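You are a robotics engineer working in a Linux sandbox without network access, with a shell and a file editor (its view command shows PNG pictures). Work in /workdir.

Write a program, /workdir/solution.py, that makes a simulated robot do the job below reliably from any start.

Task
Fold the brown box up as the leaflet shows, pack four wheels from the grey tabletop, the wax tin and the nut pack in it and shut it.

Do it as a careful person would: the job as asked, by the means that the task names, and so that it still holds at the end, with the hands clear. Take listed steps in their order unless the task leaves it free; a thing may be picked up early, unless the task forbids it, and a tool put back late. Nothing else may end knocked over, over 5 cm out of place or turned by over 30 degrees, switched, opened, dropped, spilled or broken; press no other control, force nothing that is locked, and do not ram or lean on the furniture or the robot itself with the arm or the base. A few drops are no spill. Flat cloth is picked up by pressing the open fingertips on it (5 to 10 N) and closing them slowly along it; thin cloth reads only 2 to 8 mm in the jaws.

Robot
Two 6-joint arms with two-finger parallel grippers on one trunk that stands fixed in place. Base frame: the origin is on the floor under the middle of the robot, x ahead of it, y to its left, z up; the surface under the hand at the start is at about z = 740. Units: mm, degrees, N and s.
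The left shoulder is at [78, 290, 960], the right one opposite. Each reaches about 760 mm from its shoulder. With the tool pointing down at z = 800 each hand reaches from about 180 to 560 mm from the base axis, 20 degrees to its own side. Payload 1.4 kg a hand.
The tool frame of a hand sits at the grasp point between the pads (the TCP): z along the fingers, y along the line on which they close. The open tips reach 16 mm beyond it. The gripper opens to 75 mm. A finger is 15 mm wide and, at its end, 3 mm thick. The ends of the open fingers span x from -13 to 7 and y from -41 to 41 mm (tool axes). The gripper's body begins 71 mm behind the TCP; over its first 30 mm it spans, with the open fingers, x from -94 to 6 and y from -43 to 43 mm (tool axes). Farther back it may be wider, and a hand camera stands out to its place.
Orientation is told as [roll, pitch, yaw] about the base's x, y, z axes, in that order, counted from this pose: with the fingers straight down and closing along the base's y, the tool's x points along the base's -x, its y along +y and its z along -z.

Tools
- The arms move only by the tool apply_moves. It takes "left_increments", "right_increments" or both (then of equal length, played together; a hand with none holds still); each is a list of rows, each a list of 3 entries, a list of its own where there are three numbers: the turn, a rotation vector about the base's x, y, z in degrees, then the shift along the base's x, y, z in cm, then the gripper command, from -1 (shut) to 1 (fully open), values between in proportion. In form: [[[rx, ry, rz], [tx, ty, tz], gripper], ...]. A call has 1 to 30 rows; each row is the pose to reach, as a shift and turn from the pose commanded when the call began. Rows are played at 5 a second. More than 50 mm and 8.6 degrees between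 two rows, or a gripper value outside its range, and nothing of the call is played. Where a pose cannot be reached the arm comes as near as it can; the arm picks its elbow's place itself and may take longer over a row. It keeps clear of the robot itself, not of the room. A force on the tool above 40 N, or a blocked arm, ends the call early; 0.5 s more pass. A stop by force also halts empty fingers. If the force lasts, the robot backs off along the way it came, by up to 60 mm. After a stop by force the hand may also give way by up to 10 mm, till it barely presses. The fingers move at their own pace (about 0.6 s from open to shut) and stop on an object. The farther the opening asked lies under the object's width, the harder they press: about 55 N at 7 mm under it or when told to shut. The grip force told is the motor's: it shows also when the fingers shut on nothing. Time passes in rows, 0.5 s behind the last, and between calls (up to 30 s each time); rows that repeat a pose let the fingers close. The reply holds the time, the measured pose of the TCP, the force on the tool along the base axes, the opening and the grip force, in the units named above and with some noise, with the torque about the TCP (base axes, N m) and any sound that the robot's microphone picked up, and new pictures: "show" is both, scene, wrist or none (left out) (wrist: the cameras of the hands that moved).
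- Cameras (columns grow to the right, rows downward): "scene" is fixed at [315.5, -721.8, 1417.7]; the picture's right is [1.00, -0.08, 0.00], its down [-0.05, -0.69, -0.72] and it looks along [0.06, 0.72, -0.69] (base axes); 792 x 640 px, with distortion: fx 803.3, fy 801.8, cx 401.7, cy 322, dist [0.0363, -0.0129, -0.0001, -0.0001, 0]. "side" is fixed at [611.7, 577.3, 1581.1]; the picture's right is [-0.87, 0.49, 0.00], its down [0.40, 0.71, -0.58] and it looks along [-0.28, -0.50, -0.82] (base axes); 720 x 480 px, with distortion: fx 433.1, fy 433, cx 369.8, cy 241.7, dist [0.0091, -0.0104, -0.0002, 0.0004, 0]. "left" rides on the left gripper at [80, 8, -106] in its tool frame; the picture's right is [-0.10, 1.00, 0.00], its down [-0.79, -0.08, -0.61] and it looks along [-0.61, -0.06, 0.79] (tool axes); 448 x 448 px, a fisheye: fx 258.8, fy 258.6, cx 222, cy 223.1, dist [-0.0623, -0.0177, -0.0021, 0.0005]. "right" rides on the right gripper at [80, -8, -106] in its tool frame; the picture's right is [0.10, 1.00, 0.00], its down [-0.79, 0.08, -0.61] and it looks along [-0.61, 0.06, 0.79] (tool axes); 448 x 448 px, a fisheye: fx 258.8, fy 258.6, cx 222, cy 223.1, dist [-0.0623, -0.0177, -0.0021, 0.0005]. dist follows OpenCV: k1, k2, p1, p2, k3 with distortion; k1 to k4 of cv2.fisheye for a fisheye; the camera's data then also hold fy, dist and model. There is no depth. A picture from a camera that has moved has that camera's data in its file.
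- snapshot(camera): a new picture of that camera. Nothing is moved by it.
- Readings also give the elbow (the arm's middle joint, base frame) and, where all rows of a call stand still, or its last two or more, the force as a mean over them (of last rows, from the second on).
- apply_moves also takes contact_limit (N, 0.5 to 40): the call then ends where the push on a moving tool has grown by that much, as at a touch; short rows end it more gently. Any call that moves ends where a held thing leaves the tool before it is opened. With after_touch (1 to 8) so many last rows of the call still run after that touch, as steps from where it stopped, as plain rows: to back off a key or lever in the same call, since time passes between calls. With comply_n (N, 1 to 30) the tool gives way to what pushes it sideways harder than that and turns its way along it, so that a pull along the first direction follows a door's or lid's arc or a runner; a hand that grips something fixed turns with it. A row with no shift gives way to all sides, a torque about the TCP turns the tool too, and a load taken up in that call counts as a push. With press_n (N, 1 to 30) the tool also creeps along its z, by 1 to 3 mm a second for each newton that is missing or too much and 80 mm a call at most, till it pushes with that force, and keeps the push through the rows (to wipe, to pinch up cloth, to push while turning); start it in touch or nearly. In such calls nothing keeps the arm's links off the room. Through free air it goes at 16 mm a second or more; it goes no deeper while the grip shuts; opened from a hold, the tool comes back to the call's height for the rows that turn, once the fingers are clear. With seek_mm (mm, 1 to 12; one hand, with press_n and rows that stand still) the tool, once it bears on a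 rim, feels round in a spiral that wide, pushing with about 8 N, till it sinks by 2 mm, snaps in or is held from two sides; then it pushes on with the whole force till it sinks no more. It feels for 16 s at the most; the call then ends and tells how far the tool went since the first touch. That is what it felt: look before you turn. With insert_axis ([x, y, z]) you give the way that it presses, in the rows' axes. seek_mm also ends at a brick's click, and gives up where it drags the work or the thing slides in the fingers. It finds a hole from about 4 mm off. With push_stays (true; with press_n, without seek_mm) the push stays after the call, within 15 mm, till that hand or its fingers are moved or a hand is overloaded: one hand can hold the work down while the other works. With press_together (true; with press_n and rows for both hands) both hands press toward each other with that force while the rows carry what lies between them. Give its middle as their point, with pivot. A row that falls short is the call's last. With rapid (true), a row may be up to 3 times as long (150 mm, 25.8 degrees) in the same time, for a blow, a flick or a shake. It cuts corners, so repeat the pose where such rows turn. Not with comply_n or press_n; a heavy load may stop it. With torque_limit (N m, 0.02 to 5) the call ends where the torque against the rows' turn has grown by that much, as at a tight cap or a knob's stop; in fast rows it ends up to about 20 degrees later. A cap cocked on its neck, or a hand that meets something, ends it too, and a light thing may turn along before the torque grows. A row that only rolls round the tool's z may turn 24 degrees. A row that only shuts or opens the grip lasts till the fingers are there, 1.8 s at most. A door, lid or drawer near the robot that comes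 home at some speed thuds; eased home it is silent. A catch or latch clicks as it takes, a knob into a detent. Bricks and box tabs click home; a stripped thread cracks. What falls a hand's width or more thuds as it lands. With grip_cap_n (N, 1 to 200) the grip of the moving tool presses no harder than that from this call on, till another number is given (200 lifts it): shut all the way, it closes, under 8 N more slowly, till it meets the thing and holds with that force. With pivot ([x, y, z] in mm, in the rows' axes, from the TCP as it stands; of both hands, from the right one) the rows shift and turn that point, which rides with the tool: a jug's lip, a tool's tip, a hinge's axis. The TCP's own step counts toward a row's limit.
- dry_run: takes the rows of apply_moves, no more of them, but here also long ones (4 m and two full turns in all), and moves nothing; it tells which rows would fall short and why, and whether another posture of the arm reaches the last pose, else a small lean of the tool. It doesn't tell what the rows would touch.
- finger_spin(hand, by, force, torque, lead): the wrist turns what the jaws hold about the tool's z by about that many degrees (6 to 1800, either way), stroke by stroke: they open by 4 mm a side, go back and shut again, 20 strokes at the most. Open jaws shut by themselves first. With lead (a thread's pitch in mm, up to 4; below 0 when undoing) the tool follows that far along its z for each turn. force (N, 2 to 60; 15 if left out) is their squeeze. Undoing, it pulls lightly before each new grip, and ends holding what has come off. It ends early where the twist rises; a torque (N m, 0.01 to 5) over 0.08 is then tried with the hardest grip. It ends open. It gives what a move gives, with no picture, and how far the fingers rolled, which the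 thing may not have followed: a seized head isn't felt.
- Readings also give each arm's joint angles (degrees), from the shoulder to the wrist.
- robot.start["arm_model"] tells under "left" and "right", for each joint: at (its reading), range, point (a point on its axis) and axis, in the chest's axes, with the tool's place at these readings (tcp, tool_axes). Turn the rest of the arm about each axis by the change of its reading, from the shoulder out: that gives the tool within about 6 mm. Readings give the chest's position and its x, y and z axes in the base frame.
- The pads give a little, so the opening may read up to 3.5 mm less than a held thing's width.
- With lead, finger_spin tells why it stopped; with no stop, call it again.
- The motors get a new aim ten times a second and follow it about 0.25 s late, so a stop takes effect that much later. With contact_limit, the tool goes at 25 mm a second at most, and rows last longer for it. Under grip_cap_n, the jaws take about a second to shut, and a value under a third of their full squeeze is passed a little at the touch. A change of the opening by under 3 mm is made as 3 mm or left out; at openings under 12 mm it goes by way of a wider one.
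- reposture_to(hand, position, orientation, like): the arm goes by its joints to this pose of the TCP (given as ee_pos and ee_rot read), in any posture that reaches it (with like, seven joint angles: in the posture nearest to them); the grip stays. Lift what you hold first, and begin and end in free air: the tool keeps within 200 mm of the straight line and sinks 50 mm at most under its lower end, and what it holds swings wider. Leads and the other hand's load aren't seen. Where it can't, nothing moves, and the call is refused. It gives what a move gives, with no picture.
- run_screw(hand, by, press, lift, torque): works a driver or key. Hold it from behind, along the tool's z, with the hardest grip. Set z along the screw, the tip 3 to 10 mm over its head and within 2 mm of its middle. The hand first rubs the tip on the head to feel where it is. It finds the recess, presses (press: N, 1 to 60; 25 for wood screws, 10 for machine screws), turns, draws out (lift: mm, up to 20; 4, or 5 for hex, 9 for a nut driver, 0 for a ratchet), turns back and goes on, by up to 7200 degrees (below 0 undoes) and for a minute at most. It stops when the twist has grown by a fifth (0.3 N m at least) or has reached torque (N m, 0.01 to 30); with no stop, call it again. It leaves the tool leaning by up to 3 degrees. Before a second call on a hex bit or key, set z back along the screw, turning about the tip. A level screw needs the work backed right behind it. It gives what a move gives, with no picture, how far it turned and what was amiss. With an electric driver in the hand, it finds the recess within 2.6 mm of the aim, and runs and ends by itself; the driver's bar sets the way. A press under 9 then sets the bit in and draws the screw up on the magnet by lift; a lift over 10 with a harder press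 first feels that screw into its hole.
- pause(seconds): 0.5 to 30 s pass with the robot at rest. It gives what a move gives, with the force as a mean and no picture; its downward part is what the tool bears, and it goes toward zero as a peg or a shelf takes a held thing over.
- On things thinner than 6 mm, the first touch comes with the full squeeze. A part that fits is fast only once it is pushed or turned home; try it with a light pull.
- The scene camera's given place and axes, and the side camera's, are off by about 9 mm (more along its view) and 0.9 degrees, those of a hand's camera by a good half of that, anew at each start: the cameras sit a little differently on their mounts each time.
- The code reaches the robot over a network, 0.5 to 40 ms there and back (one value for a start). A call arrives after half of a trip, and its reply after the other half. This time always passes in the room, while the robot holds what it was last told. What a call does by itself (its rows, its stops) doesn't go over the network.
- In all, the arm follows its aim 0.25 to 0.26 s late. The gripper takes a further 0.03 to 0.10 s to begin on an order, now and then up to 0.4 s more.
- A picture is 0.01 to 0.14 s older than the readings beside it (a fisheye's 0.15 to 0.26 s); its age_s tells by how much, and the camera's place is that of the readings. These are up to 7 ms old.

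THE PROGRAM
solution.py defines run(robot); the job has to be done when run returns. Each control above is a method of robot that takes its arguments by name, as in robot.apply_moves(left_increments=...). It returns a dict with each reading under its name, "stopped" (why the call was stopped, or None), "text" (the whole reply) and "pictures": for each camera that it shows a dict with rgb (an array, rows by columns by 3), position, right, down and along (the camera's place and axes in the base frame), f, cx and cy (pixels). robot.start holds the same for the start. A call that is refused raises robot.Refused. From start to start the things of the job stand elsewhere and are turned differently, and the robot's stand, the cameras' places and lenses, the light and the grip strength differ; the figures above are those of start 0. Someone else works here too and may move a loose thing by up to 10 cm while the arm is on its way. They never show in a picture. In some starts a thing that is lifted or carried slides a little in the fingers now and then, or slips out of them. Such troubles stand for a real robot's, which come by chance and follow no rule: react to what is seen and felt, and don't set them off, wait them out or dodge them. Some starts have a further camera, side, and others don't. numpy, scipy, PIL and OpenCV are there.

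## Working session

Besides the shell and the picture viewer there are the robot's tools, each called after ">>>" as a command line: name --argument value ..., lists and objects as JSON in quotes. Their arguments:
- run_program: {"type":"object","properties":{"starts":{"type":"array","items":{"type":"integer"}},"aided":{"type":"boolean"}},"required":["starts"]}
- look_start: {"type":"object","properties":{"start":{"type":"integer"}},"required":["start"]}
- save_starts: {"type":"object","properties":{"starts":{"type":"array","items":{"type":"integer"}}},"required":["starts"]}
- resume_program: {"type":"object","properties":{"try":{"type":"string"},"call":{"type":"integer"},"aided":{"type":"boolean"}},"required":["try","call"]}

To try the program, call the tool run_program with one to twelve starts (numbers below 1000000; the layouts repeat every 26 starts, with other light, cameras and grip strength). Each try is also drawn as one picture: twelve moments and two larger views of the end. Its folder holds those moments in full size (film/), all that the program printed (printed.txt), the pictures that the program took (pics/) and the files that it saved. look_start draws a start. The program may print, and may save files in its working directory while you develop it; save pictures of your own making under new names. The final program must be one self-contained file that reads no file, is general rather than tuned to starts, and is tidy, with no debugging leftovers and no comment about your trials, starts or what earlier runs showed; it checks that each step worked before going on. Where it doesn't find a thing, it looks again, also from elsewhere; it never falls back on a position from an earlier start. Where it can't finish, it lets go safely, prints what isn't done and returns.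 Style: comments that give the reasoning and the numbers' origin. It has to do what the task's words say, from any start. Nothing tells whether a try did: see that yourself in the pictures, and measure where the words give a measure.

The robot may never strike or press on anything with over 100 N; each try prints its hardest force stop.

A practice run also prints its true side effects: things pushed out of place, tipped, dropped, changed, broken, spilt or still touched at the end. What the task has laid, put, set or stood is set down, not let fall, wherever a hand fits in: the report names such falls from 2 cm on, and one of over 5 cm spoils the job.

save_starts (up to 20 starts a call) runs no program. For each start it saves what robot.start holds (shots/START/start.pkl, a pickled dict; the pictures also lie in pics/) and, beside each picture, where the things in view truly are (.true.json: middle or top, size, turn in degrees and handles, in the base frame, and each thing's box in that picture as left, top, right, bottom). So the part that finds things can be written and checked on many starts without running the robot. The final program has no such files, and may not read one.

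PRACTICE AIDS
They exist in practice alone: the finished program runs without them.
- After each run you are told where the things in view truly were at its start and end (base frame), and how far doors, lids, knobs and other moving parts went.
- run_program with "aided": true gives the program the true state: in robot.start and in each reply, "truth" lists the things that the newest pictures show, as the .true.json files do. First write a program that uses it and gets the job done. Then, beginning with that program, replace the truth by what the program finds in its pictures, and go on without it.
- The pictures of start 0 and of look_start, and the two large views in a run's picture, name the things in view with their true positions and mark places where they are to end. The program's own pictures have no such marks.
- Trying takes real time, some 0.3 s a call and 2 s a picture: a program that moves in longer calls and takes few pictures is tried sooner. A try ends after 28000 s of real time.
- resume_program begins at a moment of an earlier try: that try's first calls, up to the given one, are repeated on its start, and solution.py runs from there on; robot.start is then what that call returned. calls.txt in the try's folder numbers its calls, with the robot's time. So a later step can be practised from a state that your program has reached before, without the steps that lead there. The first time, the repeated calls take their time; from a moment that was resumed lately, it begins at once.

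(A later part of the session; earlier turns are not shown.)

```bash
cd /workdir && cat dev/obs.py dev/fake.py; ls runs | tail -20; for s in 4 12; do echo "--- $s"; cut -c1-220 runs/053_start$s/printed.txt | head -150; done
```

```text
# offline look at saved observes: load(run,n) -> belief, views, truth
import sys,types,pickle,glob
sol=types.ModuleType('s'); exec(compile(open('solution.py').read(),'solution.py','exec'),sol.__dict__)
globals().update({k:v for k,v in sol.__dict__.items() if not k.startswith('__')})
def load(run,n):
    st,vs,cols,t=pickle.load(open(f'runs/{run}/obs{n:02d}.pkl','rb'))
    b=Belief(); b.x,b.cov=st['x'].copy(),st['cov'].copy(); b.table_colours=cols; views=[]
    for d in vs:
        v=View.__new__(View); v.__dict__.update(d); v.rgb=cv2.GaussianBlur(v.picture['rgb'].astype(np.float32),(0,0),0.7)
        b.place_camera(v); c=v.table_colour(); v.balance(c if c is not None else cols.get(v.name,np.full(3,120.))); views.append(v)
    return b,views,t
def draw(b,views,size=420,name='dev/v.png',half=260):
    out=[]
    for v in views:
        b.place_camera(v); im=np.ascontiguousarray(v.picture['rgb'][...,::-1]); k=3; im=cv2.resize(im,None,fx=k,fy=k,interpolation=cv2.INTER_CUBIC)
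        fr=b.frames(); P=rim_points(fr); vis=first_hit(fr,v.eye,P)[1]>0.985; px=v.pixels(P)
        for p in px[vis]: cv2.circle(im,tuple(((p+.5)*k).astype(int)),2,(0,255,0),-1)
        lo,hi=px.min(0)-25,px.max(0)+25; c=(lo+hi)/2; r=min(max(hi-lo)/2,260)
        M=np.array([[size/(2*r*k),0,size/2-c[0]*size/(2*r)],[0,size/(2*r*k),size/2-c[1]*size/(2*r)]])
        out.append(cv2.warpAffine(cv2.GaussianBlur(im,(0,0),.8),M,(size,size)))
    cv2.imwrite(name,np.hstack(out)); return np.hstack(out)
# kinematic stand-in: python3 dev/fake.py STARTS [first last] [-v]   (runs src on true layouts; reports tight clearances)
import sys,types,os,glob,json,pickle
sol=types.ModuleType('s'); exec(compile(open('solution.py').read(),'solution.py','exec'),sol.__dict__)
globals().update({k:v for k,v in sol.__dict__.items() if not k.startswith('__')}); sol.FAKE=True
class Fake:
    def __init__(s,st):
        s.c={h:read_pose(st,h) for h in SIGN}; s.w={h:75 for h in SIGN}; s.t=0; s.m={}; s.start=s.reply(); s.calls=0; s.d=None; s.seen=set()
    def reply(s):
        r={'time':s.t,'stopped':None,'text':'','pictures':{}}
        for h,(p,R) in s.c.items():
            q=inverse(h,p,R)
            r.update({h+'_ee_pos':p,h+'_ee_rot':Rotation.from_matrix(R@DOWN.T).as_euler('xyz',degrees=True),h+'_opening':max(s.w[h],2),h+'_ft_force':[0,0,0],h+'_joint angles':np.insert(q if q is not None else np.zeros(6),2,0)})
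        return r
    def pause(s,seconds): s.t+=seconds; return s.reply()
    def apply_moves(s,show=None,**kw):
        c0=dict(s.c); inc={h:kw[h+'_increments'] for h in SIGN if h+'_increments' in kw}; s.calls+=1
        f=sys._getframe(1); names=[]
        while f: names.append(f.f_code.co_name); f=f.f_back
        free='travel' in names; rim=rim_points(s.d.b.frames())
        for k in range(len(next(iter(inc.values())))):
            for h,rows in inc.items():
                r,t,g=rows[k]; s.c[h]=(c0[h][0]+10*A(t),turn(r)@c0[h][1]); s.w[h]=(g+1)*37.5
            s.t+=.2; B={}
            for h in SIGN:
                q=inverse(h,*s.c[h])
                if q is None: s.m['reach']=-99; continue
                B[h]=arm_spheres(h,q,s.w[h])
                if h in inc:
                    b=B[h]; n=HAND_BALLS
                    s.low('joint',min((q-JOINT_RANGE[:,0]).min(),(JOINT_RANGE[:,1]-q).min())); s.low('elbow',q[2]-20)
                    s.low('body',(np.hypot(np.maximum(b[:n,0]-163,0),np.maximum(b[:n,2]-850,0))-b[:n,3]).min())
                    s.low('table',(b[b[:,3]>12,2]-b[b[:,3]>12,3]).min()-740)
                    s.low('easel',(np.maximum(np.interp(b[:,1],[30,130,400],[600,550,490])+.3*(b[:,2]-740)-b[:,0],30-b[:,1])-b[:,3]).min())
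                    if free: s.low('box',(cdist(rim,b[:,:3])-b[:,3]).min())
                    if THINGS and s.d.stage not in(1,15): s.low('things',(cdist(np.vstack([t.rim() for t in THINGS]),b[:,:3])-b[:,3]).min())
            if len(B)==2: s.low('hands',(cdist(B['left'][:,:3],B['right'][:,:3])-B['left'][:,3:]-B['right'][:,3]).min())
        s.t+=.5; return s.reply()
    def low(s,k,v): s.m[k]=min(s.m.get(k,1e9),v)
    def report(s,d,paths,f):
        lim=dict(joint=4,elbow=12,body=10,table=8,easel=0,hands=18,reach=0,box=3,things=8)
        bad={k:round(v) for k,v in s.m.items() if v<lim[k] or '-v' in sys.argv}
        if bad: print('    %s:%d'%(f.f_code.co_name,f.f_lineno),list(paths),bad)
        s.m={}
sol.Arm.force_for=lambda s,m:np.zeros(3)
sol.Worker.miss=lambda s,h:np.zeros(3)
sol.Hands.look=lambda s,names:[types.SimpleNamespace(name=n) for n in names]
sol.Belief.fit=lambda s,v:[1]; sol.Belief.measure_fingertips=lambda s,v:1; sol.find_things=lambda *a:[]
def track(s,*a,**k):
    if k.get('distance',0)>200: s.x[POSE]=BOX
    return 1
sol.Belief.track=track
sol.Packer.sight=lambda s,v:list(THINGS)
def opening(s,h):
    L=sys._getframe(1).f_locals
    return L['thickness'] if 'thickness' in L else L['size'][1] if 'size' in L else 50
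sol.Worker.opening=opening
pick=sol.Packer.pick
def mypick(s,thing,things,*a):
    g=s.plan_grip(thing,things,*a); r=pick(s,thing,things,*a); s.held=thing,r; s.txt='%s %s %s'%(thing.name,fmt(thing.place[:2]),fmt(g[:3])); return r
sol.Packer.pick=mypick; sd=sol.Packer.set_down
def mysd(s,hand,aim):
    t,(lean,tw)=s.held; yaw=np.degrees(np.arctan2(-aim.rot[0,1],aim.rot[1,1]))
    THINGS[[i for i,o in enumerate(THINGS) if o is t][0]]=Thing(t.name,aim.place,yaw-tw,1); print('  ',s.txt,'->',fmt(aim.place[:2]),'%.0f'%yaw); return sd(s,hand,aim)
sol.Packer.set_down=mysd
args=[a for a in sys.argv[1:] if a!='-v']
for start in eval(args[0]):
    T={}
    for f in glob.glob(f'shots/{start}/pics/*.true.json'):
        for t in json.load(open(f))['things']:
            if 'centre' in t and 'moves' not in t: T[(t['name'],tuple(t['centre']))]=t
    THINGS=[Thing(n,A([*c[:2],TABLE]),t['yaw'],1) for (n,c),t in T.items() if n in KINDS]
    BOX=[[*c[:2],t['yaw']+90] for (n,c),t in T.items() if n=='brown box'][0]
    r=Fake(pickle.load(open(f'shots/{start}/start.pkl','rb'))); d=r.d=sol.Dev(r); print('start',start,BOX)
    for i,(name,step) in enumerate(d.plan()):
        d.stage=i
        if len(args)>1 and i>int(args[1]): break
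        if len(args)==1: print(' ==',i,name,'t=%.0f calls=%d'%(r.t,r.calls))
        try: step()
        except Unfinished as e: print('FAILED',name,e); break
    print(' t=%.0f calls=%d'%(r.t,r.calls))
043_start24
044_start24
045_start24
046_start24
047_start24
048_start24
049_start24
050_start24
051_start24
052_start0
052_start13
052_start2
052_start9
053_start12
053_start22
053_start23
053_start4
053_start5
053_start7
054_start12
--- 4
== 0 find the flat box (real 0)
  0 survey:981 l 330,150,240 d 0,0,-1 F 0,-1,1 w75 box=436,-60,741,14,0
  0 survey:985 l 290,220,220 d 0,1,0 F 4,-1,1 w75 
  0 survey:985 r 290,-380,220 d -1,-2,1 F 3,0,1 w75 
  0 survey:995 l -3,98,110 d 1,-0,1 F -3,5,-1 w75 box=436,-60,741,14,0
  0 survey:995 l 50,90,90 d -0,1,-2 F 1,-2,-1 w75 box=436,-60,741,14,0
  0 survey:995 l 54,97,130 d -0,-0,-1 F -3,4,-1 w75 box=436,-60,741,14,0
  0 survey:998 l -77,306,221 d -0,0,-0 F 3,-3,1 w75 
  0 survey:995 r 21,-30,110 d 1,2,-0 F -4,-2,-1 w75 box=436,-60,741,14,0
  0 survey:995 r 30,-92,90 d -2,0,-2 F -4,1,-0 w75 box=436,-60,741,14,0
  0 survey:995 r 71,-48,130 d 1,0,-1 F -1,0,-1 w75 box=436,-60,741,14,0
  0 survey:998 r -209,-277,220 d 1,0,1 F 3,-1,1 w75 
  box [431.  -63.1  13.1] true (436.0, -60.0, 741.0, 14.0, 0) errors [ 0.4 -0.5  0.6 -0.3 -0.9 -3.5] [-1.4  0.2 -0.2  2.8 -0.4  3.9]
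SAVED s1 t 33.1
== 1 make room for folding (real 61)
  0 look_at:968 l 29,263,0 d -0,-3,2 F 2,-1,1 w75 box=436,-60,741,14,0
  pick wheel 378,160 0,340,20,75
  0 pick:1073 l -1,229,70 d -1,2,-1 F -0,1,1 w75 box=436,-60,741,14,0
  0 pick:1083 l -1,226,35 d -2,1,-1 F 0,1,2 w75 
  0 pick:1084 l -1,226,0 d -2,1,-1 F -1,1,2 w75 
  0 pick:1087 l -1,226,0 d -2,2,-2 F -0,1,2 w56 
  0 pick:1088 l -1,226,70 d 0,1,-0 F -1,2,-2 w56 
  0 park:1113 l 48,300,70 d -1,1,-2 F 1,-1,1 w56 
  0 set_down:1096 l 48,300,35 d -1,1,-2 F 0,-1,2 w56 
  0 set_down:1097 l 48,300,-2 d -2,1,-1 F -0,0,2 w56 
  0 set_down:1099 l 46,301,-3 d -0,-0,-0 F 1,-0,0 w66 
  0 set_down:1100 l 46,301,67 d -0,0,0 F 0,0,-1 w66 box=436,-60,741,14,0
  set wheel 410,240 err 3,2 z 754.0 tilt 0 short -1.1 slid 0,0,0
  0 look_at:968 l 29,263,0 d -1,-1,1 F -0,-0,-1 w75 box=436,-60,741,14,0
  pick wheel 261,159 0,290,20,75
  0 pick:1073 l -115,255,70 d -1,1,-2 F 0,0,2 w75 box=436,-60,741,14,0
  0 pick:1083 l -115,255,35 d -2,2,-1 F 0,-1,2 w75 
  0 pick:1084 l -115,255,0 d -2,2,-2 F 0,1,2 w75 
  0 pick:1087 l -115,255,0 d -3,2,-2 F 0,-0,3 w56 
  0 pick:1088 l -115,255,70 d 0,-0,0 F 2,-2,-2 w56 
  0 park:1113 l -46,425,70 d -3,-0,-3 F -1,-0,-1 w56 
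  0 set_down:1096 l -46,425,35 d -3,0,-1 F -0,-1,2 w56 
  0 set_down:1097 l -46,425,-2 d -4,1,-1 F -1,-0,5 w56 
  0 set_down:1099 l -50,426,-3 d -2,0,-1 F 2,0,-1 w66 
  0 set_down:1100 l -50,425,67 d 0,0,2 F -1,-1,-2 w66 box=436,-60,741,14,0
  set wheel 290,340 err 1,3 z 754.0 tilt 0 short -1.5 slid 0,0,0
  0 look_at:968 l 29,263,0 d 0,-1,3 F 0,1,-2 w75 box=436,-60,741,14,0
  0 clear_tabl:1131 l -73,308,220 d -1,0,-2 F -2,1,-2 w75 
  0 look_at:968 r -84,-224,0 d -0,1,2 F 1,-1,1 w75 box=436,-60,741,14,0
  pick wax tin 416,-335 0,350,20,75
  0 pick:1073 r -76,-261,70 d -1,1,-1 F -3,1,-1 w75 box=436,-60,741,14,0
  0 pick:1083 r -78,-262,35 d -1,1,-0 F -0,1,2 w75 
  0 pick:1084 r -78,-262,0 d -2,1,-1 F -1,1,2 w75 
  0 pick:1087 r -78,-262,0 d -3,1,-2 F -1,0,2 w44 
  0 pick:1088 r -78,-262,70 d -1,0,-1 F 2,-0,-2 w44 
  0 park:1113 r -94,-334,70 d -2,2,-2 F -3,2,0 w44 
  0 set_down:1096 r -94,-334,35 d -2,2,-2 F 0,-1,1 w44 
  0 set_down:1097 r -94,-334,-2 d -2,1,0 F 1,1,4 w44 
  0 set_down:1099 r -96,-334,-2 d -0,1,-0 F 1,-1,-1 w54 
  0 set_down:1100 r -96,-334,68 d 1,0,-0 F 1,1,-1 w54 box=436,-60,741,14,0
  set wax tin 415,-410 err 13,8 z 753.0 tilt 0 short 0.4 slid 0,0,0
  0 look_at:968 r -84,-224,0 d 1,0,2 F 1,-1,0 w73 box=436,-60,741,14,0
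  pick nut pack 284,-326 1,279,20,75
  0 pick:1073 r -203,-223,70 d -1,0,-2 F -0,1,0 w73 box=436,-60,741,14,0
  0 pick:1083 r -203,-225,35 d -1,1,-1 F -0,1,2 w73 
  0 pick:1084 r -203,-225,0 d -2,1,-2 F 0,-0,2 w73 
  0 pick:1087 r -203,-225,0 d -4,-1,-3 F -1,1,1 w35 
  0 pick:1088 r -203,-225,70 d 0,-1,0 F 2,1,-2 w35 
  0 park:1113 r -181,-355,70 d 2,-2,-0 F 0,-0,1 w35 
  0 set_down:1096 r -181,-355,35 d -1,1,-1 F -1,1,1 w35 
  0 set_down:1097 r -181,-355,-2 d -2,1,-0 F -1,1,3 w35 
  0 set_down:1099 r -183,-354,-2 d -1,2,-2 F 1,-0,-0 w45 
  0 set_down:1100 r -183,-354,68 d -0,1,1 F 0,0,-2 w45 box=436,-60,741,14,0
  set nut pack 335,-450 err 11,6 z 751.0 tilt 0 short -0.0 slid 0,0,0
  0 look_at:968 r -84,-224,0 d -0,-0,1 F 1,-1,1 w75 box=436,-60,741,14,0
  0 clear_tabl:1131 r -209,-277,220 d -1,-0,-1 F -2,3,-2 w75 
SAVED s2 t 146.9
== 2 slide the flat box into place (real 281)
  0 drag_blank:1264 r 55,-0,15 d -0,-0,1 F -3,-1,2 w75 
  0 drag_blank:1264 r 55,0,-1 d -0,-0,6 F -1,-1,5 w75 
  0 drag_blank:1264 r 55,0,2 d -1,1,2 F 3,1,7 w75 
  0 carry_box:1255 r -31,39,2 d -7,3,2 F 6,-1,9 w75 
  0 drag_blank:1266 r 48,3,4 d 3,-2,1 F 1,-2,9 w75 
  0 drag_blank:1267 r 36,-1,53 d 1,-3,-1 F 3,2,-1 w75 
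  0 drag_blank:1267 r -123,-316,220 d -1,1,1 F 4,-1,1 w75 
  0 look_at:968 l 0,0,0 d -6,-2,-3 F -1,3,-1 w75 box=365,-49,741,10,0
  0 observe:975 l 13,269,220 d -1,-1,-1 F 2,-1,1 w75 
  0 look_at:968 r 0,0,0 d -2,2,0 F 3,0,1 w75 box=365,-49,741,10,0
  0 observe:975 r -123,-316,220 d 1,1,-2 F 1,1,-1 w75 
  1 OBS 338,-45,13 -> 360,-51,9 err [-4.9 -1.6 -0.7] 99% 
SAVED s3 t 174.5
== 3 fold the right side up (real 334)
  1 press:1202 l -0,20,15 d -2,-0,-2 F 0,-1,1 w0 
  1 press:1202 l 0,20,-1 d -2,0,8 F -0,2,6 w0 
  1 press:1202 l 0,20,2 d -2,2,2 F 2,-2,16 w0 
  1 lift_back_:1338 r 127,-159,8 d -1,-0,-1 F 1,0,1 w40 
  1 lift_back_:1339 r 126,-157,0 d -2,-1,1 F -1,-1,3 w40 
  1 lift_back_:1340 r 123,-151,0 d -3,1,2 F 2,-6,1 w40 
  1 lift_back_:1341 r 109,-151,39 d -3,3,-0 F 7,-3,-0 w40 
  1 lift_back_:1342 r 115,-176,34 d -0,1,-1 F -6,0,1 w40 
  1 raise_righ:1348 r 104,-170,6 d -1,-1,-0 F -3,0,2 w56 
  1 raise_righ:1349 r 104,-146,5 d -1,-4,-2 F 7,-3,-2 w56 
  1 raise_righ:1350 r 111,-131,21 d 4,-3,-3 F -3,0,0 w4 
  1 raise_righ:1351 r 111,-131,21 d 4,-4,-4 F -4,1,1 w4 
  1 raise_righ:1351 r 115,-135,17 d -0,-1,-0 F -7,1,-0 w4 
  1 raise_righ:1353 l 3,38,48 d -1,-1,0 F 2,-4,-1 w0 
  1 raise_righ:1353 l -26,278,220 d 1,1,1 F 3,-2,2 w75 
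  1 raise_righ:1354 r 115,-117,29 d 0,0,-1 F -4,-1,2 w4 
  1 raise_righ:1355 r 115,-134,19 d 1,0,2 F -8,2,1 w2 
  1 raise_righ:1356 r 115,-166,58 d 3,0,6 F -1,1,-1 w30 
  1 look_at:968 r 0,0,0 d -0,-1,0 F 4,2,1 w75 box=365,-50,741,10,0 sR=43 beR=8
  1 observe:975 r -123,-314,220 d -1,-1,-1 F -3,2,-1 w75 
  2 OBS 360,-51,9 -> 360,-52,9 err [-5.2 -1.7 -0.6] 100% sR=42/43
  2 take_side:1309 r -0,-168,51 d -2,0,-1 F -4,3,2 w36 
  2 take_side:1310 r 0,-130,18 d -2,0,0 F 1,-0,2 w36 
  2 take_side:1311 r 0,-130,18 d -2,1,-1 F -0,-0,2 w2 
  2 take_side:1311 r -2,-129,17 d -0,0,-1 F 0,-1,2 w2 
  2 hold_right:1317 r -2,-114,25 d 1,2,3 F -1,-2,2 w2 
  2 carry_box:1255 r 3,-119,25 d 1,5,3 F -3,1,2 w2 
  2 look_at:968 l 0,0,0 d -2,2,-2 F -3,3,0 w75 box=384,-44,742,3,0 sR=82 beR=8
  2 observe:975 l -95,275,220 d 0,1,1 F 3,-1,2 w75 
  3 OBS 385,-55,0 -> 378,-46,2 err [-6.  -2.3 -1.2] 100% 
  3 set_side:1323 r 1,-97,23 d -2,6,-1 F -1,-3,4 w2 
  3 set_side:1324 r 1,-121,26 d -0,-0,3 F 0,2,2 w2 
  3 set_side:1325 r -12,-122,74 d 1,-0,1 F 2,0,-1 w30 
  3 set_side:1325 r -99,-331,220 d -0,0,1 F 2,1,0 w75 
  3 look_at:968 l 0,0,0 d -2,1,-2 F -3,2,0 w75 box=385,-52,742,1,0 sR=83
  3 observe:975 l -80,269,220 d 1,1,1 F 3,-1,1 w75 
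  3 look_at:968 r 0,0,0 d -3,0,-2 F 1,-1,2 w75 box=385,-52,742,1,0 sR=83 beR=-3
  3 observe:975 r -99,-331,220 d -1,1,-0 F 1,0,-2 w75 
  4 OBS 378,-46,2 -> 380,-54,1 err [-5.3 -1.9 -0.3] 100% sR=81/83 beR=2/-3
SAVED s4 t 267.6
== 4 fold the left side up (real 528)
  4 take_side:1309 r 0,-123,76 d -3,-2,-2 F 2,1,1 w36 
  4 take_side:1310 r 0,-115,26 d -2,-1,-1 F 0,-1,3 w36 
  4 take_side:1311 r 0,-115,26 d -3,-1,-3 F -2,-0,1 w2 
  4 take_side:1311 r -3,-117,23 d 0,-2,0 F 5,1,1 w2 
  4 tip_box:1273 r 3,-117,50 d 1,-0,-1 F -2,-1,1 w2 
  4 raise_left:1375 l -45,190,7 d -2,1,-1 F 1,0,2 w75 
  4 raise_left:1376 l -45,140,6 d -1,0,-1 F -1,1,1 w75 
  4 raise_left:1377 r -3,-117,23 d 1,-1,1 F 2,-0,1 w2 
  4 raise_left:1378 l -35,129,19 d -0,-4,3 F -2,0,4 w3 
  4 raise_left:1379 l -35,129,19 d -0,-4,3 F -2,-0,3 w3 
  4 raise_left:1379 l -35,125,22 d -1,-3,2 F 1,2,-4 w3 
  4 raise_left:1380 r -15,-125,71 d -0,1,0 F 2,-0,-2 w30 
  4 raise_left:1380 r -94,-325,220 d -1,0,1 F 1,-0,0 w75 
  4 set_side:1323 l -35,89,14 d -1,1,9 F -3,5,6 w3 
  4 set_side:1324 l -35,109,26 d -1,2,-0 F 2,-2,-0 w3 
  4 set_side:1325 l -59,113,70 d 0,-1,1 F 3,-2,-1 w30 
  4 set_side:1325 l -87,275,220 d -1,-1,-0 F -0,-0,-1 w74 
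  4 look_at:968 l 0,0,0 d -3,-3,-1 F -2,3,-1 w74 box=388,-55,742,1,0 sL=82 sR=82
  4 observe:975 l -87,275,220 d 1,-0,1 F 3,-1,0 w74 
  4 look_at:968 r 0,0,0 d -2,-2,-2 F 0,-1,1 w75 box=388,-55,742,1,0 sR=82 sL=82 beR=-3
  4 observe:975 r -94,-325,220 d -3,-0,2 F -3,1,-2 w75 
  5 OBS 380,-54,1 -> 383,-57,0 err [-5.4 -2.4 -0.8] 100% sL=80/82
--- 12
== 0 find the flat box (real 0)
  0 survey:981 l 330,150,240 d -2,0,-1 F 0,0,-2 w75 box=305,-173,741,-4,0
  0 survey:985 l 290,220,220 d -0,-1,1 F 2,-1,1 w75 
  0 survey:985 r 290,-380,220 d -1,-1,1 F 4,-0,1 w75 
  0 survey:995 l -14,115,110 d -0,-2,-0 F 0,1,0 w75 box=305,-173,741,-4,0
  0 survey:995 l 50,90,90 d -1,1,-2 F 3,-2,-1 w75 box=305,-173,741,-4,0
  0 survey:995 l 55,99,130 d -0,0,-2 F -3,4,-1 w75 box=305,-173,741,-4,0
  0 survey:998 l -40,390,221 d -1,0,1 F 4,-1,2 w75 
  0 survey:995 r 60,-20,110 d -1,0,-3 F -1,-0,1 w75 box=305,-173,741,-4,0
  0 survey:995 r 50,-90,90 d -2,1,-4 F 2,-1,0 w75 box=305,-173,741,-4,0
  0 survey:995 r 110,-40,130 d 4,0,2 F 2,0,-0 w75 box=305,-173,741,-4,0
  0 survey:998 r 4,-209,220 d 1,0,2 F -2,2,-1 w75 
  box [ 301.3 -171.6   -4.2] true (305.0, -173.0, 741.0, -4.0, 0) errors [ 0.   0.3 -0.1  1.8  2.3  2.1] [ 0.  -0.4  0.3  0.6 -0.6 -1.2]
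SAVED s1 t 33.9
== 1 make room for folding (real 64)
  0 look_at:968 l 71,378,1 d -2,-2,1 F 1,0,0 w75 box=305,-173,741,-4,0
  pick wheel 431,71 0,330,20,75
  0 pick:1073 l 112,251,71 d -3,2,-2 F -3,2,-0 w75 box=305,-173,741,-4,0
  0 pick:1083 l 116,244,36 d -4,2,-3 F -3,2,1 w75 
  0 pick:1084 l 116,244,1 d -2,1,-0 F 1,-1,1 w75 
  0 pick:1087 l 116,244,1 d -2,1,-2 F -1,1,3 w56 
  0 pick:1088 l 116,244,71 d -2,1,-3 F 1,1,-2 w56 
  0 park:1113 l -23,431,71 d -2,1,-1 F 4,-1,-0 w56 
  0 set_down:1096 l -23,431,36 d -4,1,-2 F -1,-1,1 w56 
  0 set_down:1097 l -23,431,-1 d -4,1,-0 F -2,-1,7 w56 
  0 set_down:1099 l -27,432,-2 d -1,0,1 F 2,-1,-2 w66 
  0 set_down:1100 l -27,432,68 d 1,0,1 F 0,-0,-2 w66 box=305,-173,741,-4,0
  set wheel 310,260 err 5,-5 z 754.0 tilt 0 short -0.3 slid 0,0,0
  0 look_at:968 l 71,378,1 d 1,-1,1 F -0,1,-2 w75 box=305,-173,741,-4,0
  pick wheel 392,200 0,340,20,75
  0 pick:1073 l 64,377,71 d -3,0,-2 F -1,0,2 w75 box=305,-173,741,-4,0
  0 pick:1083 l 64,375,36 d -1,0,-1 F 1,1,3 w75 
  0 pick:1084 l 64,375,1 d -2,-1,-2 F 1,1,2 w75 
  0 pick:1087 l 64,375,1 d -4,1,-4 F -0,-0,1 w56 
  0 pick:1088 l 64,375,71 d -2,1,-1 F 1,0,-2 w56 
  0 park:1113 l 78,418,71 d -3,1,-3 F -2,-0,-1 w56 
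  0 set_down:1096 l 78,418,36 d -1,1,-1 F -1,-0,2 w56 
  0 set_down:1097 l 78,418,-1 d -4,1,-2 F -1,0,2 w56 
  0 set_down:1099 l 75,419,-3 d 0,1,-0 F 1,-0,-2 w66 
  0 set_down:1100 l 75,419,67 d -0,1,0 F 0,-1,-1 w66 box=305,-173,741,-4,0
  set wheel 410,240 err 7,-5 z 754.0 tilt 0 short -1.8 slid 0,0,0
  0 look_at:968 l 71,378,1 d 3,1,4 F -1,1,0 w75 box=305,-173,741,-4,0
  pick wheel 299,48 0,310,20,75
  0 pick:1073 l -18,219,70 d 0,1,-2 F -0,0,1 w75 box=305,-173,741,-4,0
  0 pick:1083 l -16,212,35 d 0,2,-1 F 1,-0,2 w75 
  0 pick:1084 l -16,212,0 d -1,2,-2 F 0,-0,2 w75 
  0 pick:1087 l -16,212,0 d -2,2,-3 F -1,0,1 w56 
  0 pick:1088 l -16,212,70 d -1,1,-0 F 0,1,-3 w56 
  0 park:1113 l 31,515,71 d -2,1,-1 F -3,-0,-0 w56 
  0 set_down:1096 l 31,515,36 d -3,1,-3 F -0,-0,1 w56 
  0 set_down:1097 l 31,515,-1 d -4,1,-2 F 1,-0,3 w56 
  0 set_down:1099 l 27,517,-3 d -2,0,-2 F 1,-0,-1 w66 
  0 set_down:1100 l 27,517,67 d 1,0,1 F -0,0,-1 w66 box=305,-173,741,-4,0
  set wheel 370,340 err 6,-6 z 754.0 tilt 0 short -1.7 slid 0,0,0
  0 look_at:968 l 71,378,1 d 1,1,2 F 0,0,-3 w75 box=305,-173,741,-4,0
  pick wheel 249,177 0,290,20,75
  0 pick:1073 l -78,344,71 d -2,2,-2 F -0,-0,1 w75 box=305,-173,741,-4,0
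  0 pick:1083 l -79,340,36 d -2,3,-2 F -0,1,2 w75 
  0 pick:1084 l -79,341,1 d -2,0,-2 F -0,1,1 w75 
  0 pick:1087 l -79,341,1 d -2,2,-3 F 0,1,2 w56 
  0 pick:1088 l -79,340,71 d 1,1,1 F 0,1,-2 w56 
  0 park:1113 l -51,549,71 d -1,-0,-2 F -1,-0,1 w56 
  0 set_down:1096 l -51,549,36 d -3,-0,-3 F 0,-1,2 w56 
  0 set_down:1097 l -51,549,-1 d -3,-1,-0 F -1,-2,7 w56 
  0 set_down:1099 l -55,549,-2 d -1,0,-1 F 1,1,-3 w66 
  0 set_down:1100 l -55,549,68 d 0,1,1 F 1,-0,-2 w66 box=305,-173,741,-4,0
  set wheel 290,380 err 7,-5 z 754.0 tilt 0 short -0.2 slid 0,0,0
  0 look_at:968 l 71,378,1 d 1,-3,1 F 0,0,-2 w75 box=305,-173,741,-4,0
  0 clear_tabl:1131 l -40,390,221 d -1,-1,-2 F -1,0,-2 w75 
  0 look_at:968 r 108,-121,0 d 0,3,3 F 2,-0,1 w75 box=305,-173,741,-4,0
  pick nut pack 483,-401 0,376,20,75
  0 pick:1073 r 198,-216,70 d -2,2,-1 F -3,2,0 w75 box=305,-173,741,-4,0
  0 pick:1083 r 200,-217,35 d -2,1,-1 F -0,-1,2 w75 
  0 pick:1084 r 200,-217,0 d -1,1,-1 F -0,1,1 w75 
  0 pick:1087 r 200,-217,0 d -2,1,-3 F -1,1,0 w51 
  0 pick:1088 r 200,-217,70 d -1,1,-2 F -0,1,-2 w51 
  0 park:1113 r 155,-288,70 d -2,-1,-0 F 4,-1,-1 w51 
  0 set_down:1096 r 155,-288,35 d -2,-2,-0 F -1,2,2 w51 
  0 set_down:1097 r 155,-288,-2 d -2,-2,-1 F 0,1,2 w51 
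  0 set_down:1099 r 153,-289,-3 d -0,-0,-1 F -0,1,3 w61 
  0 set_down:1100 r 153,-290,67 d 0,0,-0 F 1,0,-3 w61 box=305,-173,741,-4,0
  set nut pack 435,-470 err 1,0 z 751.0 tilt 0 short -1.4 slid 0,0,0
  0 look_at:968 r 108,-121,0 d 3,-1,1 F 1,0,1 w74 box=305,-173,741,-4,0
  0 clear_tabl:1131 r 4,-209,220 d 0,-1,-1 F -1,1,-0 w74 
SAVED s2 t 162.5
== 2 slide the flat box into place (real 325)
  0 drag_blank:1264 r 55,-0,15 d -0,1,-0 F -0,0,2 w74 
  0 drag_blank:1264 r 55,0,-1 d -2,0,5 F -2,-1,9 w74 
  0 drag_blank:1264 r 55,0,2 d -2,0,2 F 1,0,8 w74 
  0 carry_box:1255 r 120,132,2 d 10,10,4 F -4,-7,9 w74 
  0 drag_blank:1266 r 65,10,6 d -1,-2,-0 F -2,-1,9 w74 
  0 drag_blank:1267 r 54,4,54 d 1,-1,-1 F 1,-1,-2 w74 
  0 drag_blank:1267 r -62,-341,220 d -1,0,0 F 3,-0,2 w74 
  0 look_at:968 l 0,0,0 d -4,-2,-2 F -2,2,-0 w75 box=367,-90,741,-7,0
  0 observe:975 l -105,258,220 d -1,0,-0 F 2,-1,1 w75 
  0 look_at:968 r 0,0,0 d -5,0,-4 F -1,-1,1 w74 box=367,-90,741,-7,0
  0 observe:975 r -62,-341,220 d -0,2,-1 F 1,-0,-1 w74 
  1 OBS 376,-45,-4 -> 363,-88,-7 err [-3.9  2.3 -0.3] 99% 
  1 drag_blank:1264 r 55,-0,15 d -2,2,-2 F 1,-0,3 w74 
  1 drag_blank:1264 r 55,0,-1 d -3,2,6 F 0,-1,6 w74 
  1 drag_blank:1264 r 55,0,2 d -3,1,2 F 1,1,8 w74 
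  1 carry_box:1255 r 70,45,2 d 6,10,3 F -5,-7,8 w74 
  1 drag_blank:1266 r 61,10,5 d 0,-2,-0 F 3,-0,10 w74 
  1 drag_blank:1267 r 51,2,54 d -1,-1,-3 F 0,-0,-0 w74 
  1 drag_blank:1267 r -50,-344,220 d 0,-1,1 F 4,0,0 w74 
  1 look_at:968 l 0,0,0 d -3,-2,-2 F -3,3,-0 w75 box=389,-59,741,-11,0
  1 observe:975 l -126,251,220 d -1,-1,-1 F 1,-0,0 w75 
  1 look_at:968 r 0,0,0 d -5,1,-2 F 1,-0,2 w74 box=389,-59,741,-11,0
  1 observe:975 r -50,-344,220 d 0,-0,0 F 1,0,-1 w74 
  2 OBS 383,-45,-7 -> 386,-57,-11 err [-3.4  2.   0.3] 98% 
SAVED s3 t 215.5
== 3 fold the right side up (real 435)
  2 press:1202 l -0,20,15 d -2,2,0 F -1,-0,2 w0 
  2 press:1202 l 0,20,-1 d -3,2,6 F -1,2,4 w0 
  2 press:1202 l 0,20,2 d -4,3,-0 F 2,-1,15 w0 
  2 lift_back_:1338 r 127,-159,8 d 3,-1,-0 F -1,-0,1 w40 
  2 lift_back_:1339 r 126,-157,-0 d 1,-3,3 F 1,-1,5 w40 
  2 lift_back_:1340 r 123,-151,-0 d 0,2,3 F 4,-5,2 w40 
  2 lift_back_:1341 r 109,-151,39 d -3,3,2 F 4,-3,1 w40 
  2 lift_back_:1342 r 115,-176,34 d -2,2,-1 F -0,0,0 w40 
  2 raise_righ:1348 r 104,-170,6 d -1,0,-2 F -0,-0,0 w56 
  2 raise_righ:1349 r 104,-146,5 d 2,-3,-1 F 2,-2,1 w56 
  2 raise_righ:1350 r 111,-131,21 d 4,-2,-2 F 1,-0,0 w4 
  2 raise_righ:1351 r 111,-131,21 d 4,-2,-2 F -1,-1,1 w4 
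  2 raise_righ:1351 r 115,-133,20 d 1,-1,0 F -7,-0,2 w4 
  2 raise_righ:1353 l -4,38,48 d -1,1,-2 F 4,-3,-1 w0 
  2 raise_righ:1353 l -145,254,220 d -0,-1,2 F 3,-1,1 w75 
  2 raise_righ:1354 r 115,-114,30 d 0,-0,1 F -4,-2,4 w4 
  2 raise_righ:1355 r 115,-131,21 d 2,1,2 F -1,1,2 w3 
  2 raise_righ:1356 r 115,-163,60 d -1,1,-0 F 1,1,-1 w30 
  2 look_at:968 r 0,0,0 d 0,2,1 F 2,2,0 w75 box=389,-59,741,-11,0 sR=43 beR=8
  2 observe:975 r -35,-335,220 d -1,0,1 F 1,1,-1 w75 
  3 OBS 386,-57,-11 -> 386,-57,-10 err [-3.   1.7  0.5] 98% sR=40/43
  3 take_side:1309 r 0,-169,50 d -1,-1,-3 F 0,-2,1 w36 
  3 take_side:1310 r 0,-131,18 d -2,-1,-1 F -2,-3,5 w36 
  3 take_side:1311 r 0,-131,18 d -2,-0,-1 F 0,-2,2 w2 
  3 take_side:1311 r -2,-131,17 d -0,-0,0 F 1,-1,1 w2 
  3 hold_right:1317 r -2,-114,26 d 2,2,2 F -2,-3,1 w2 
  3 carry_box:1255 r 18,-111,26 d 3,-0,2 F -3,-1,3 w2 
  3 look_at:968 l 0,0,0 d -1,0,-2 F -1,2,0 w75 box=397,-60,741,-3,0 sR=85 beR=8
  3 observe:975 l -95,275,220 d -1,2,-0 F 3,-1,0 w75 
  4 OBS 385,-55,0 -> 394,-58,-3 err [-3.   2.2 -0. ] 98% 
  4 set_side:1323 r -5,-91,15 d 5,3,6 F -2,-3,6 w2 
  4 set_side:1324 r -5,-111,26 d 5,-2,3 F 0,0,-1 w2 
  4 set_side:1325 r -17,-114,74 d 1,-1,-0 F 1,1,-2 w30 
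  4 set_side:1325 r -87,-327,220 d -1,-0,0 F -1,1,-2 w75 
  4 look_at:968 l 0,0,0 d -1,2,1 F -4,3,-0 w75 box=397,-61,742,-2,0 sR=84
  4 observe:975 l -119,272,220 d -0,1,0 F 2,-1,0 w75 
  4 look_at:968 r 0,0,0 d -3,1,-3 F 0,-0,1 w75 box=397,-61,742,-2,0 sR=84 beR=-3
  4 observe:975 r -87,-327,220 d -0,1,1 F 1,0,-1 w75 
```

```bash
cd /workdir && for s in 4 7; do echo "--- $s"; awk '/^== 5/{p=1} /^== 8/{p=0} p' runs/053_start$s/printed.txt | grep -v "look_at\|observe:" | cut -c1-170; done
```

```text
--- 4
== 5 fold the right front ear in (real 645)
  5 press:1202 l 10,50,15 d -3,1,-1 F -0,1,2 w0 
  5 press:1202 l 10,50,-1 d -2,0,7 F 1,-0,5 w0 
  5 press:1202 l 10,50,2 d -2,2,3 F 2,-2,9 w0 
  5 fold_ear:1413 r -118,-135,46 d -1,-1,-2 F -0,-1,2 w69 
  5 fold_ear:1414 r -42,-104,51 d -4,3,1 F -4,-1,2 w18 
  5 fold_ear:1415 r -89,-81,55 d 1,0,0 F 2,-1,1 w70 
  5 fold_ear:1416 r -89,-81,100 d -0,-0,1 F -0,0,-3 w70 
  5 fold_ear:1418 l 10,69,48 d -1,-0,-1 F 2,-1,-2 w0 
  5 fold_ear:1418 l -92,278,220 d -1,-0,-0 F -1,1,-1 w75 
  5 fold_ear:1419 r -94,-322,220 d -1,1,1 F -1,2,-1 w72 
  6 OBS 383,-57,0 -> 383,-58,1 err [-4.7 -2.2 -0.4] 100% feR=87/86
SAVED s6 t 366.4
== 6 fold the left front ear in (real 718)
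  6 press:1202 r 10,-50,15 d -1,-1,-1 F -1,-1,2 w0 
  6 press:1202 r 10,-50,-1 d -1,-1,4 F -1,-0,3 w0 
  6 press:1202 r 10,-50,2 d -1,-2,-0 F 4,0,8 w0 
  6 fold_ear:1413 l -118,135,45 d -2,0,-2 F -1,0,2 w69 
  6 fold_ear:1414 l -42,105,51 d -2,-4,2 F -2,1,2 w19 
  6 fold_ear:1415 l -89,82,55 d -1,1,-0 F 3,-2,-1 w70 
  6 fold_ear:1416 l -89,82,100 d -0,-1,1 F -0,2,-2 w70 
  6 fold_ear:1418 r 10,-69,48 d -0,0,-0 F 1,1,-3 w0 
  6 fold_ear:1418 r -97,-321,220 d -2,-0,1 F 2,-1,-0 w75 
  6 fold_ear:1419 l -90,279,220 d -1,1,0 F -1,-1,-1 w73 
  7 OBS 383,-58,1 -> 383,-58,0 err [-5.5 -3.  -0.5] 100% feL=85/87
SAVED s7 t 406.8
== 7 fold and lock the front wall (real 781)
  7 take_side:1309 r 15,-124,75 d 0,-0,-1 F 0,-1,1 w36 
  7 take_side:1310 r 15,-116,26 d -1,-1,0 F 2,-0,-0 w36 
  7 take_side:1311 r 15,-116,26 d -2,-0,-1 F -3,-1,1 w2 
  7 take_side:1311 r 13,-116,25 d -0,0,1 F 8,0,0 w2 
  7 raise_fron:1431 r 13,-111,26 d -1,0,1 F -5,-2,1 w2 
  7 carry_box:1255 r -31,-93,26 d -0,1,0 F 2,1,-0 w2 
  8 OBS 430,-70,-50 -> 430,-60,-49 err [-4.7 -1.5 -0.2] 100% 
  8 tip_box:1273 r 24,-117,46 d 2,1,-1 F -0,1,1 w2 
  8 raise_fron:1437 l -200,25,17 d -0,1,-1 F -1,-1,3 w0 
  8 raise_fron:1438 l -155,25,14 d -2,1,-2 F -2,0,2 w0 
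  8 raise_fron:1440 r 18,-117,25 d 3,1,-1 F 3,-1,4 w2 
  8 raise_fron:1441 l -149,25,21 d 3,3,4 F -3,1,-5 w0 
  8 raise_fron:1442 l -80,25,78 d 4,0,4 F -4,1,1 w43 
  8 roll_front:1462 r 13,-119,25 d 5,2,-1 F 3,4,2 w2 
  8 roll_front:1463 l -75,25,93 d 5,-0,7 F -2,-0,-3 w43 
  8 roll_front:1463 l -75,25,93 d 4,-0,5 F -2,-1,-0 w43 
  8 roll_front:1463 l -75,25,93 d 2,-1,3 F -2,-1,-2 w43 
  8 roll_front:1463 l -67,25,90 d -8,-2,-10 F -7,-2,2 w52 
  8 roll_front:1463 l -67,25,90 d -7,-1,-10 F -5,-0,4 w52 
  8 roll_front:1463 l -67,25,90 d -7,-1,-9 F -6,-1,2 w52 
  8 roll_front:1463 l -67,25,90 d -2,2,-4 F -5,-1,-1 w52 
  8 roll_front:1463 l -60,25,87 d -2,1,-1 F -9,-0,4 w57 
  8 roll_front:1463 l -53,25,81 d -1,1,-1 F -10,-1,4 w57 
  8 roll_front:1463 l -47,25,75 d -1,1,-1 F -9,1,5 w57 
  8 roll_front:1463 l -43,25,67 d -1,0,-1 F -7,-0,4 w54 
  8 roll_front:1463 l -41,25,59 d -2,0,2 F -8,1,6 w49 
  8 roll_front:1463 l -40,25,50 d 3,1,5 F -8,0,7 w46 
  8 roll_front:1463 l -41,25,42 d 3,1,8 F -8,-1,9 w42 
  8 roll_front:1463 l -41,25,42 d 3,1,7 F -6,0,10 w42 
  8 roll_front:1463 l -41,25,42 d 2,1,1 F -7,1,10 w42 
  8 roll_front:1463 l -44,25,34 d 2,0,-2 F -10,-1,9 w40 
  8 roll_front:1464 l -83,25,24 d 1,1,4 F -3,-0,9 w35 
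  8 roll_front:1464 l -83,25,15 d -0,-2,-9 F -6,1,8 w31 
  8 roll_front:1464 l -83,25,15 d -0,-1,-9 F -4,-0,5 w31 
  8 roll_front:1464 l -83,25,15 d 0,-1,-9 F -0,0,4 w31 
  8 roll_front:1464 l -83,25,15 d -0,-1,-9 F -1,1,2 w31 
  8 roll_front:1466 l -83,25,17 d 2,-1,-10 F 1,-0,-1 w24 
  8 roll_front:1466 l -83,25,17 d 2,-1,-10 F 2,2,-0 w16 
  8 roll_front:1466 l -83,25,17 d 2,-1,-10 F -0,1,0 w8 
  8 roll_front:1468 l -83,25,17 d 2,-1,-10 F 1,0,0 w9 
  8 roll_front:1469 l -83,25,17 d -4,-3,-15 F 3,0,22 w9 
  8 roll_front:1470 l -83,25,17 d 1,-1,-10 F 3,0,-1 w8 
  8 fold_front:1477 r 30,-120,72 d 3,-2,-6 F 0,-0,-2 w30 
  8 fold_front:1477 r 151,-311,220 d 1,-0,-4 F 2,3,-0 w72 
  resync right [-0.1  1.   3.6]
  8 fold_front:1478 l -83,25,87 d -1,-1,-5 F -2,1,-4 w36 
  8 fold_front:1479 l -79,-0,65 d 1,-4,-4 F -4,-1,1 w0 
  8 fold_front:1479 l -78,0,49 d 1,-4,7 F 6,-0,5 w0 
  8 fold_front:1479 l -78,0,52 d 2,-5,0 F 1,-1,26 w0  heard: click, click
  8 fold_front:1480 l -78,0,52 d 2,-5,0 F 1,-0,26 w0 
  8 fold_front:1481 l -78,0,102 d 0,-3,-4 F 0,-1,-1 w0 
  8 fold_front:1481 l -316,66,220 d 1,-2,-2 F 4,3,2 w75 
  resync left [1.2 2.3 2. ]
  9 OBS 437,-67,-51 -> 437,-68,-51 err [-4.3 -1.7 -0.4] 100% F=89/89 T=85/86 I=95/93
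SAVED s8 t 513.4
--- 7
== 5 fold the right front ear in (real 711)
  5 press:1202 l 10,50,15 d 0,-0,-1 F -0,1,2 w0 
  5 press:1202 l 10,50,-1 d -0,0,6 F -3,3,4 w0 
  5 press:1202 l 10,50,2 d -0,2,2 F 3,-1,10 w0 
  5 fold_ear:1413 r -118,-135,46 d -1,0,-2 F 0,-1,2 w69 
  5 fold_ear:1414 r -42,-104,51 d -3,3,1 F -1,1,3 w19 
  5 fold_ear:1415 r -89,-81,55 d -1,-1,-0 F 3,0,-1 w70 
  5 fold_ear:1416 r -89,-81,100 d 1,-0,1 F 1,-1,-3 w70 
  5 fold_ear:1418 l 10,69,48 d -1,-0,-1 F 3,-2,-1 w0 
  5 fold_ear:1418 l -106,276,221 d -1,-2,0 F 3,-2,2 w75 
  5 fold_ear:1419 r -104,-324,220 d -1,0,0 F -0,0,-2 w73 
  6 OBS 395,-56,-0 -> 395,-56,0 err [-0.6 -0.3  0. ] 100% feR=86/88
SAVED s6 t 375.8
== 6 fold the left front ear in (real 790)
  6 press:1202 r 10,-50,15 d -0,1,-2 F -1,-0,1 w0 
  6 press:1202 r 10,-50,-1 d -0,1,7 F -0,-1,5 w0 
  6 press:1202 r 10,-50,2 d -0,-1,3 F 5,0,9 w0 
  6 fold_ear:1413 l -118,136,45 d -1,2,-1 F 0,-0,2 w69 
  6 fold_ear:1414 l -42,105,51 d -4,-2,2 F -4,1,3 w19 
  6 fold_ear:1415 l -89,83,56 d -0,1,-1 F 3,-3,0 w70 
  6 fold_ear:1416 l -89,83,101 d -1,-0,0 F 0,1,-2 w70 
  6 fold_ear:1418 r 10,-69,48 d -1,-1,0 F 1,1,-2 w0 
  6 fold_ear:1418 r -106,-324,220 d -2,-0,-0 F -0,1,-0 w75 
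  6 fold_ear:1419 l -105,276,221 d -0,0,1 F 0,-1,-1 w73 
  7 OBS 395,-56,0 -> 396,-56,-0 err [-0.4 -0.8 -0.1] 100% feL=86/86
SAVED s7 t 416.7
== 7 fold and lock the front wall (real 853)
  7 take_side:1309 r 15,-124,75 d -0,0,1 F -5,-1,0 w36 
  7 take_side:1310 r 15,-116,26 d -0,0,-0 F -1,-0,1 w36 
  7 take_side:1311 r 15,-116,26 d -1,1,-1 F -2,-1,2 w2 
  7 take_side:1311 r 14,-114,25 d -0,0,0 F -1,-1,1 w2 
  7 raise_fron:1431 r 14,-109,25 d -0,-0,1 F -1,-1,1 w2 
  7 carry_box:1255 r -40,-95,25 d 1,1,-0 F 4,1,-2 w2 
  8 OBS 430,-70,-50 -> 431,-63,-49 err [-0.6  0.  -0.1] 99% 
  8 tip_box:1273 r 22,-115,46 d 2,-0,-3 F -2,-3,1 w2 
  8 raise_fron:1437 l -200,25,17 d 1,1,1 F -0,2,4 w0 
  8 raise_fron:1438 l -155,25,14 d -3,2,-3 F -2,1,2 w0 
  8 raise_fron:1440 r 17,-115,25 d 4,-1,-1 F 4,3,2 w2 
  8 raise_fron:1441 l -149,25,21 d 3,3,5 F -3,0,-4 w0 
  8 raise_fron:1442 l -80,25,78 d 3,-0,3 F -4,0,2 w42 
  8 roll_front:1462 r 11,-114,25 d 5,0,-1 F 2,3,4 w2 
  8 roll_front:1463 l -75,25,93 d 4,-1,5 F -6,-1,-1 w42 
  8 roll_front:1463 l -75,25,93 d 4,-1,5 F 1,-0,-2 w42 
  8 roll_front:1463 l -75,25,93 d 3,-0,4 F -3,0,-1 w42 
  8 roll_front:1463 l -67,25,90 d -7,-1,-10 F -5,0,2 w52 
  8 roll_front:1463 l -67,25,90 d -6,-0,-10 F -5,-1,4 w52 
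  8 roll_front:1463 l -67,25,90 d -6,-1,-9 F -6,-0,1 w52 
  8 roll_front:1463 l -67,25,90 d -3,-0,-6 F -6,1,1 w52 
  8 roll_front:1463 l -60,25,87 d -4,1,-3 F -9,-0,5 w56 
  8 roll_front:1463 l -53,25,81 d -4,0,-2 F -9,-0,5 w56 
  8 roll_front:1463 l -47,25,75 d -3,0,-3 F -8,0,5 w57 
  8 roll_front:1463 l -43,25,67 d -4,0,-1 F -7,-1,5 w53 
  8 roll_front:1463 l -41,25,59 d -6,-0,2 F -8,-0,7 w49 
  8 roll_front:1463 l -41,25,59 d -5,-0,0 F -8,-0,7 w49 
  8 roll_front:1463 l -40,25,50 d 6,1,3 F -11,0,8 w46 
  8 roll_front:1463 l -40,25,50 d 5,1,3 F -8,-1,8 w46 
  8 roll_front:1463 l -40,25,50 d 5,1,3 F -4,1,7 w46 
  8 roll_front:1463 l -40,25,50 d 5,1,2 F -7,1,7 w46 
  8 roll_front:1463 l -41,25,42 d 3,1,6 F -8,1,8 w43 
  8 roll_front:1463 l -41,25,42 d 3,1,4 F -8,-0,8 w43 
  8 roll_front:1463 l -44,25,34 d 2,1,3 F -8,0,9 w39 
  8 roll_front:1464 l -83,25,24 d 0,0,-0 F -7,0,9 w34 
  8 roll_front:1464 l -83,25,15 d -0,-2,-9 F -4,1,5 w31 
  8 roll_front:1464 l -83,25,15 d 0,-2,-9 F -4,1,4 w31 
  8 roll_front:1464 l -83,25,15 d 0,-2,-9 F -4,0,3 w31 
  8 roll_front:1464 l -83,25,15 d -0,-2,-9 F -6,0,0 w31 
  8 roll_front:1466 l -83,25,17 d 0,-1,-10 F -2,-0,-2 w23 
  8 roll_front:1466 l -83,25,17 d -0,-1,-9 F -3,-0,-2 w14 
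  8 roll_front:1466 l -83,25,17 d 1,-1,-10 F 3,1,0 w9 
  8 roll_front:1468 l -83,25,17 d 1,-1,-10 F 0,1,-0 w9 
  8 roll_front:1469 l -83,25,17 d -4,-3,-15 F 1,0,20 w9 
  8 roll_front:1470 l -83,25,17 d -1,-0,-11 F 1,-0,-0 w9 
  8 fold_front:1477 r 28,-115,72 d 1,0,-3 F 2,3,-2 w30 
  8 fold_front:1477 r 147,-308,220 d 1,-1,-3 F 2,3,1 w75 
  8 fold_front:1478 l -83,25,87 d -2,1,-1 F -0,-0,-3 w35 
  8 fold_front:1479 l -79,-0,65 d 2,-1,1 F -0,0,2 w0 
  8 fold_front:1479 l -78,0,49 d 1,-1,7 F 2,1,4 w0 
  8 fold_front:1479 l -78,0,52 d 1,-2,-1 F -4,-1,24 w0  heard: click, click
  8 fold_front:1480 l -78,0,52 d 1,-2,-1 F -2,-1,25 w0 
  8 fold_front:1481 l -78,0,102 d -0,-1,-1 F -0,-1,-1 w0 
  8 fold_front:1481 l -318,71,220 d 1,-1,1 F 3,1,1 w75 
  9 OBS 436,-71,-51 -> 434,-70,-51 err [-1.3 -1.  -0.2] 100% F=88/89 T=85/88 I=95/91
SAVED s8 t 531.4
```

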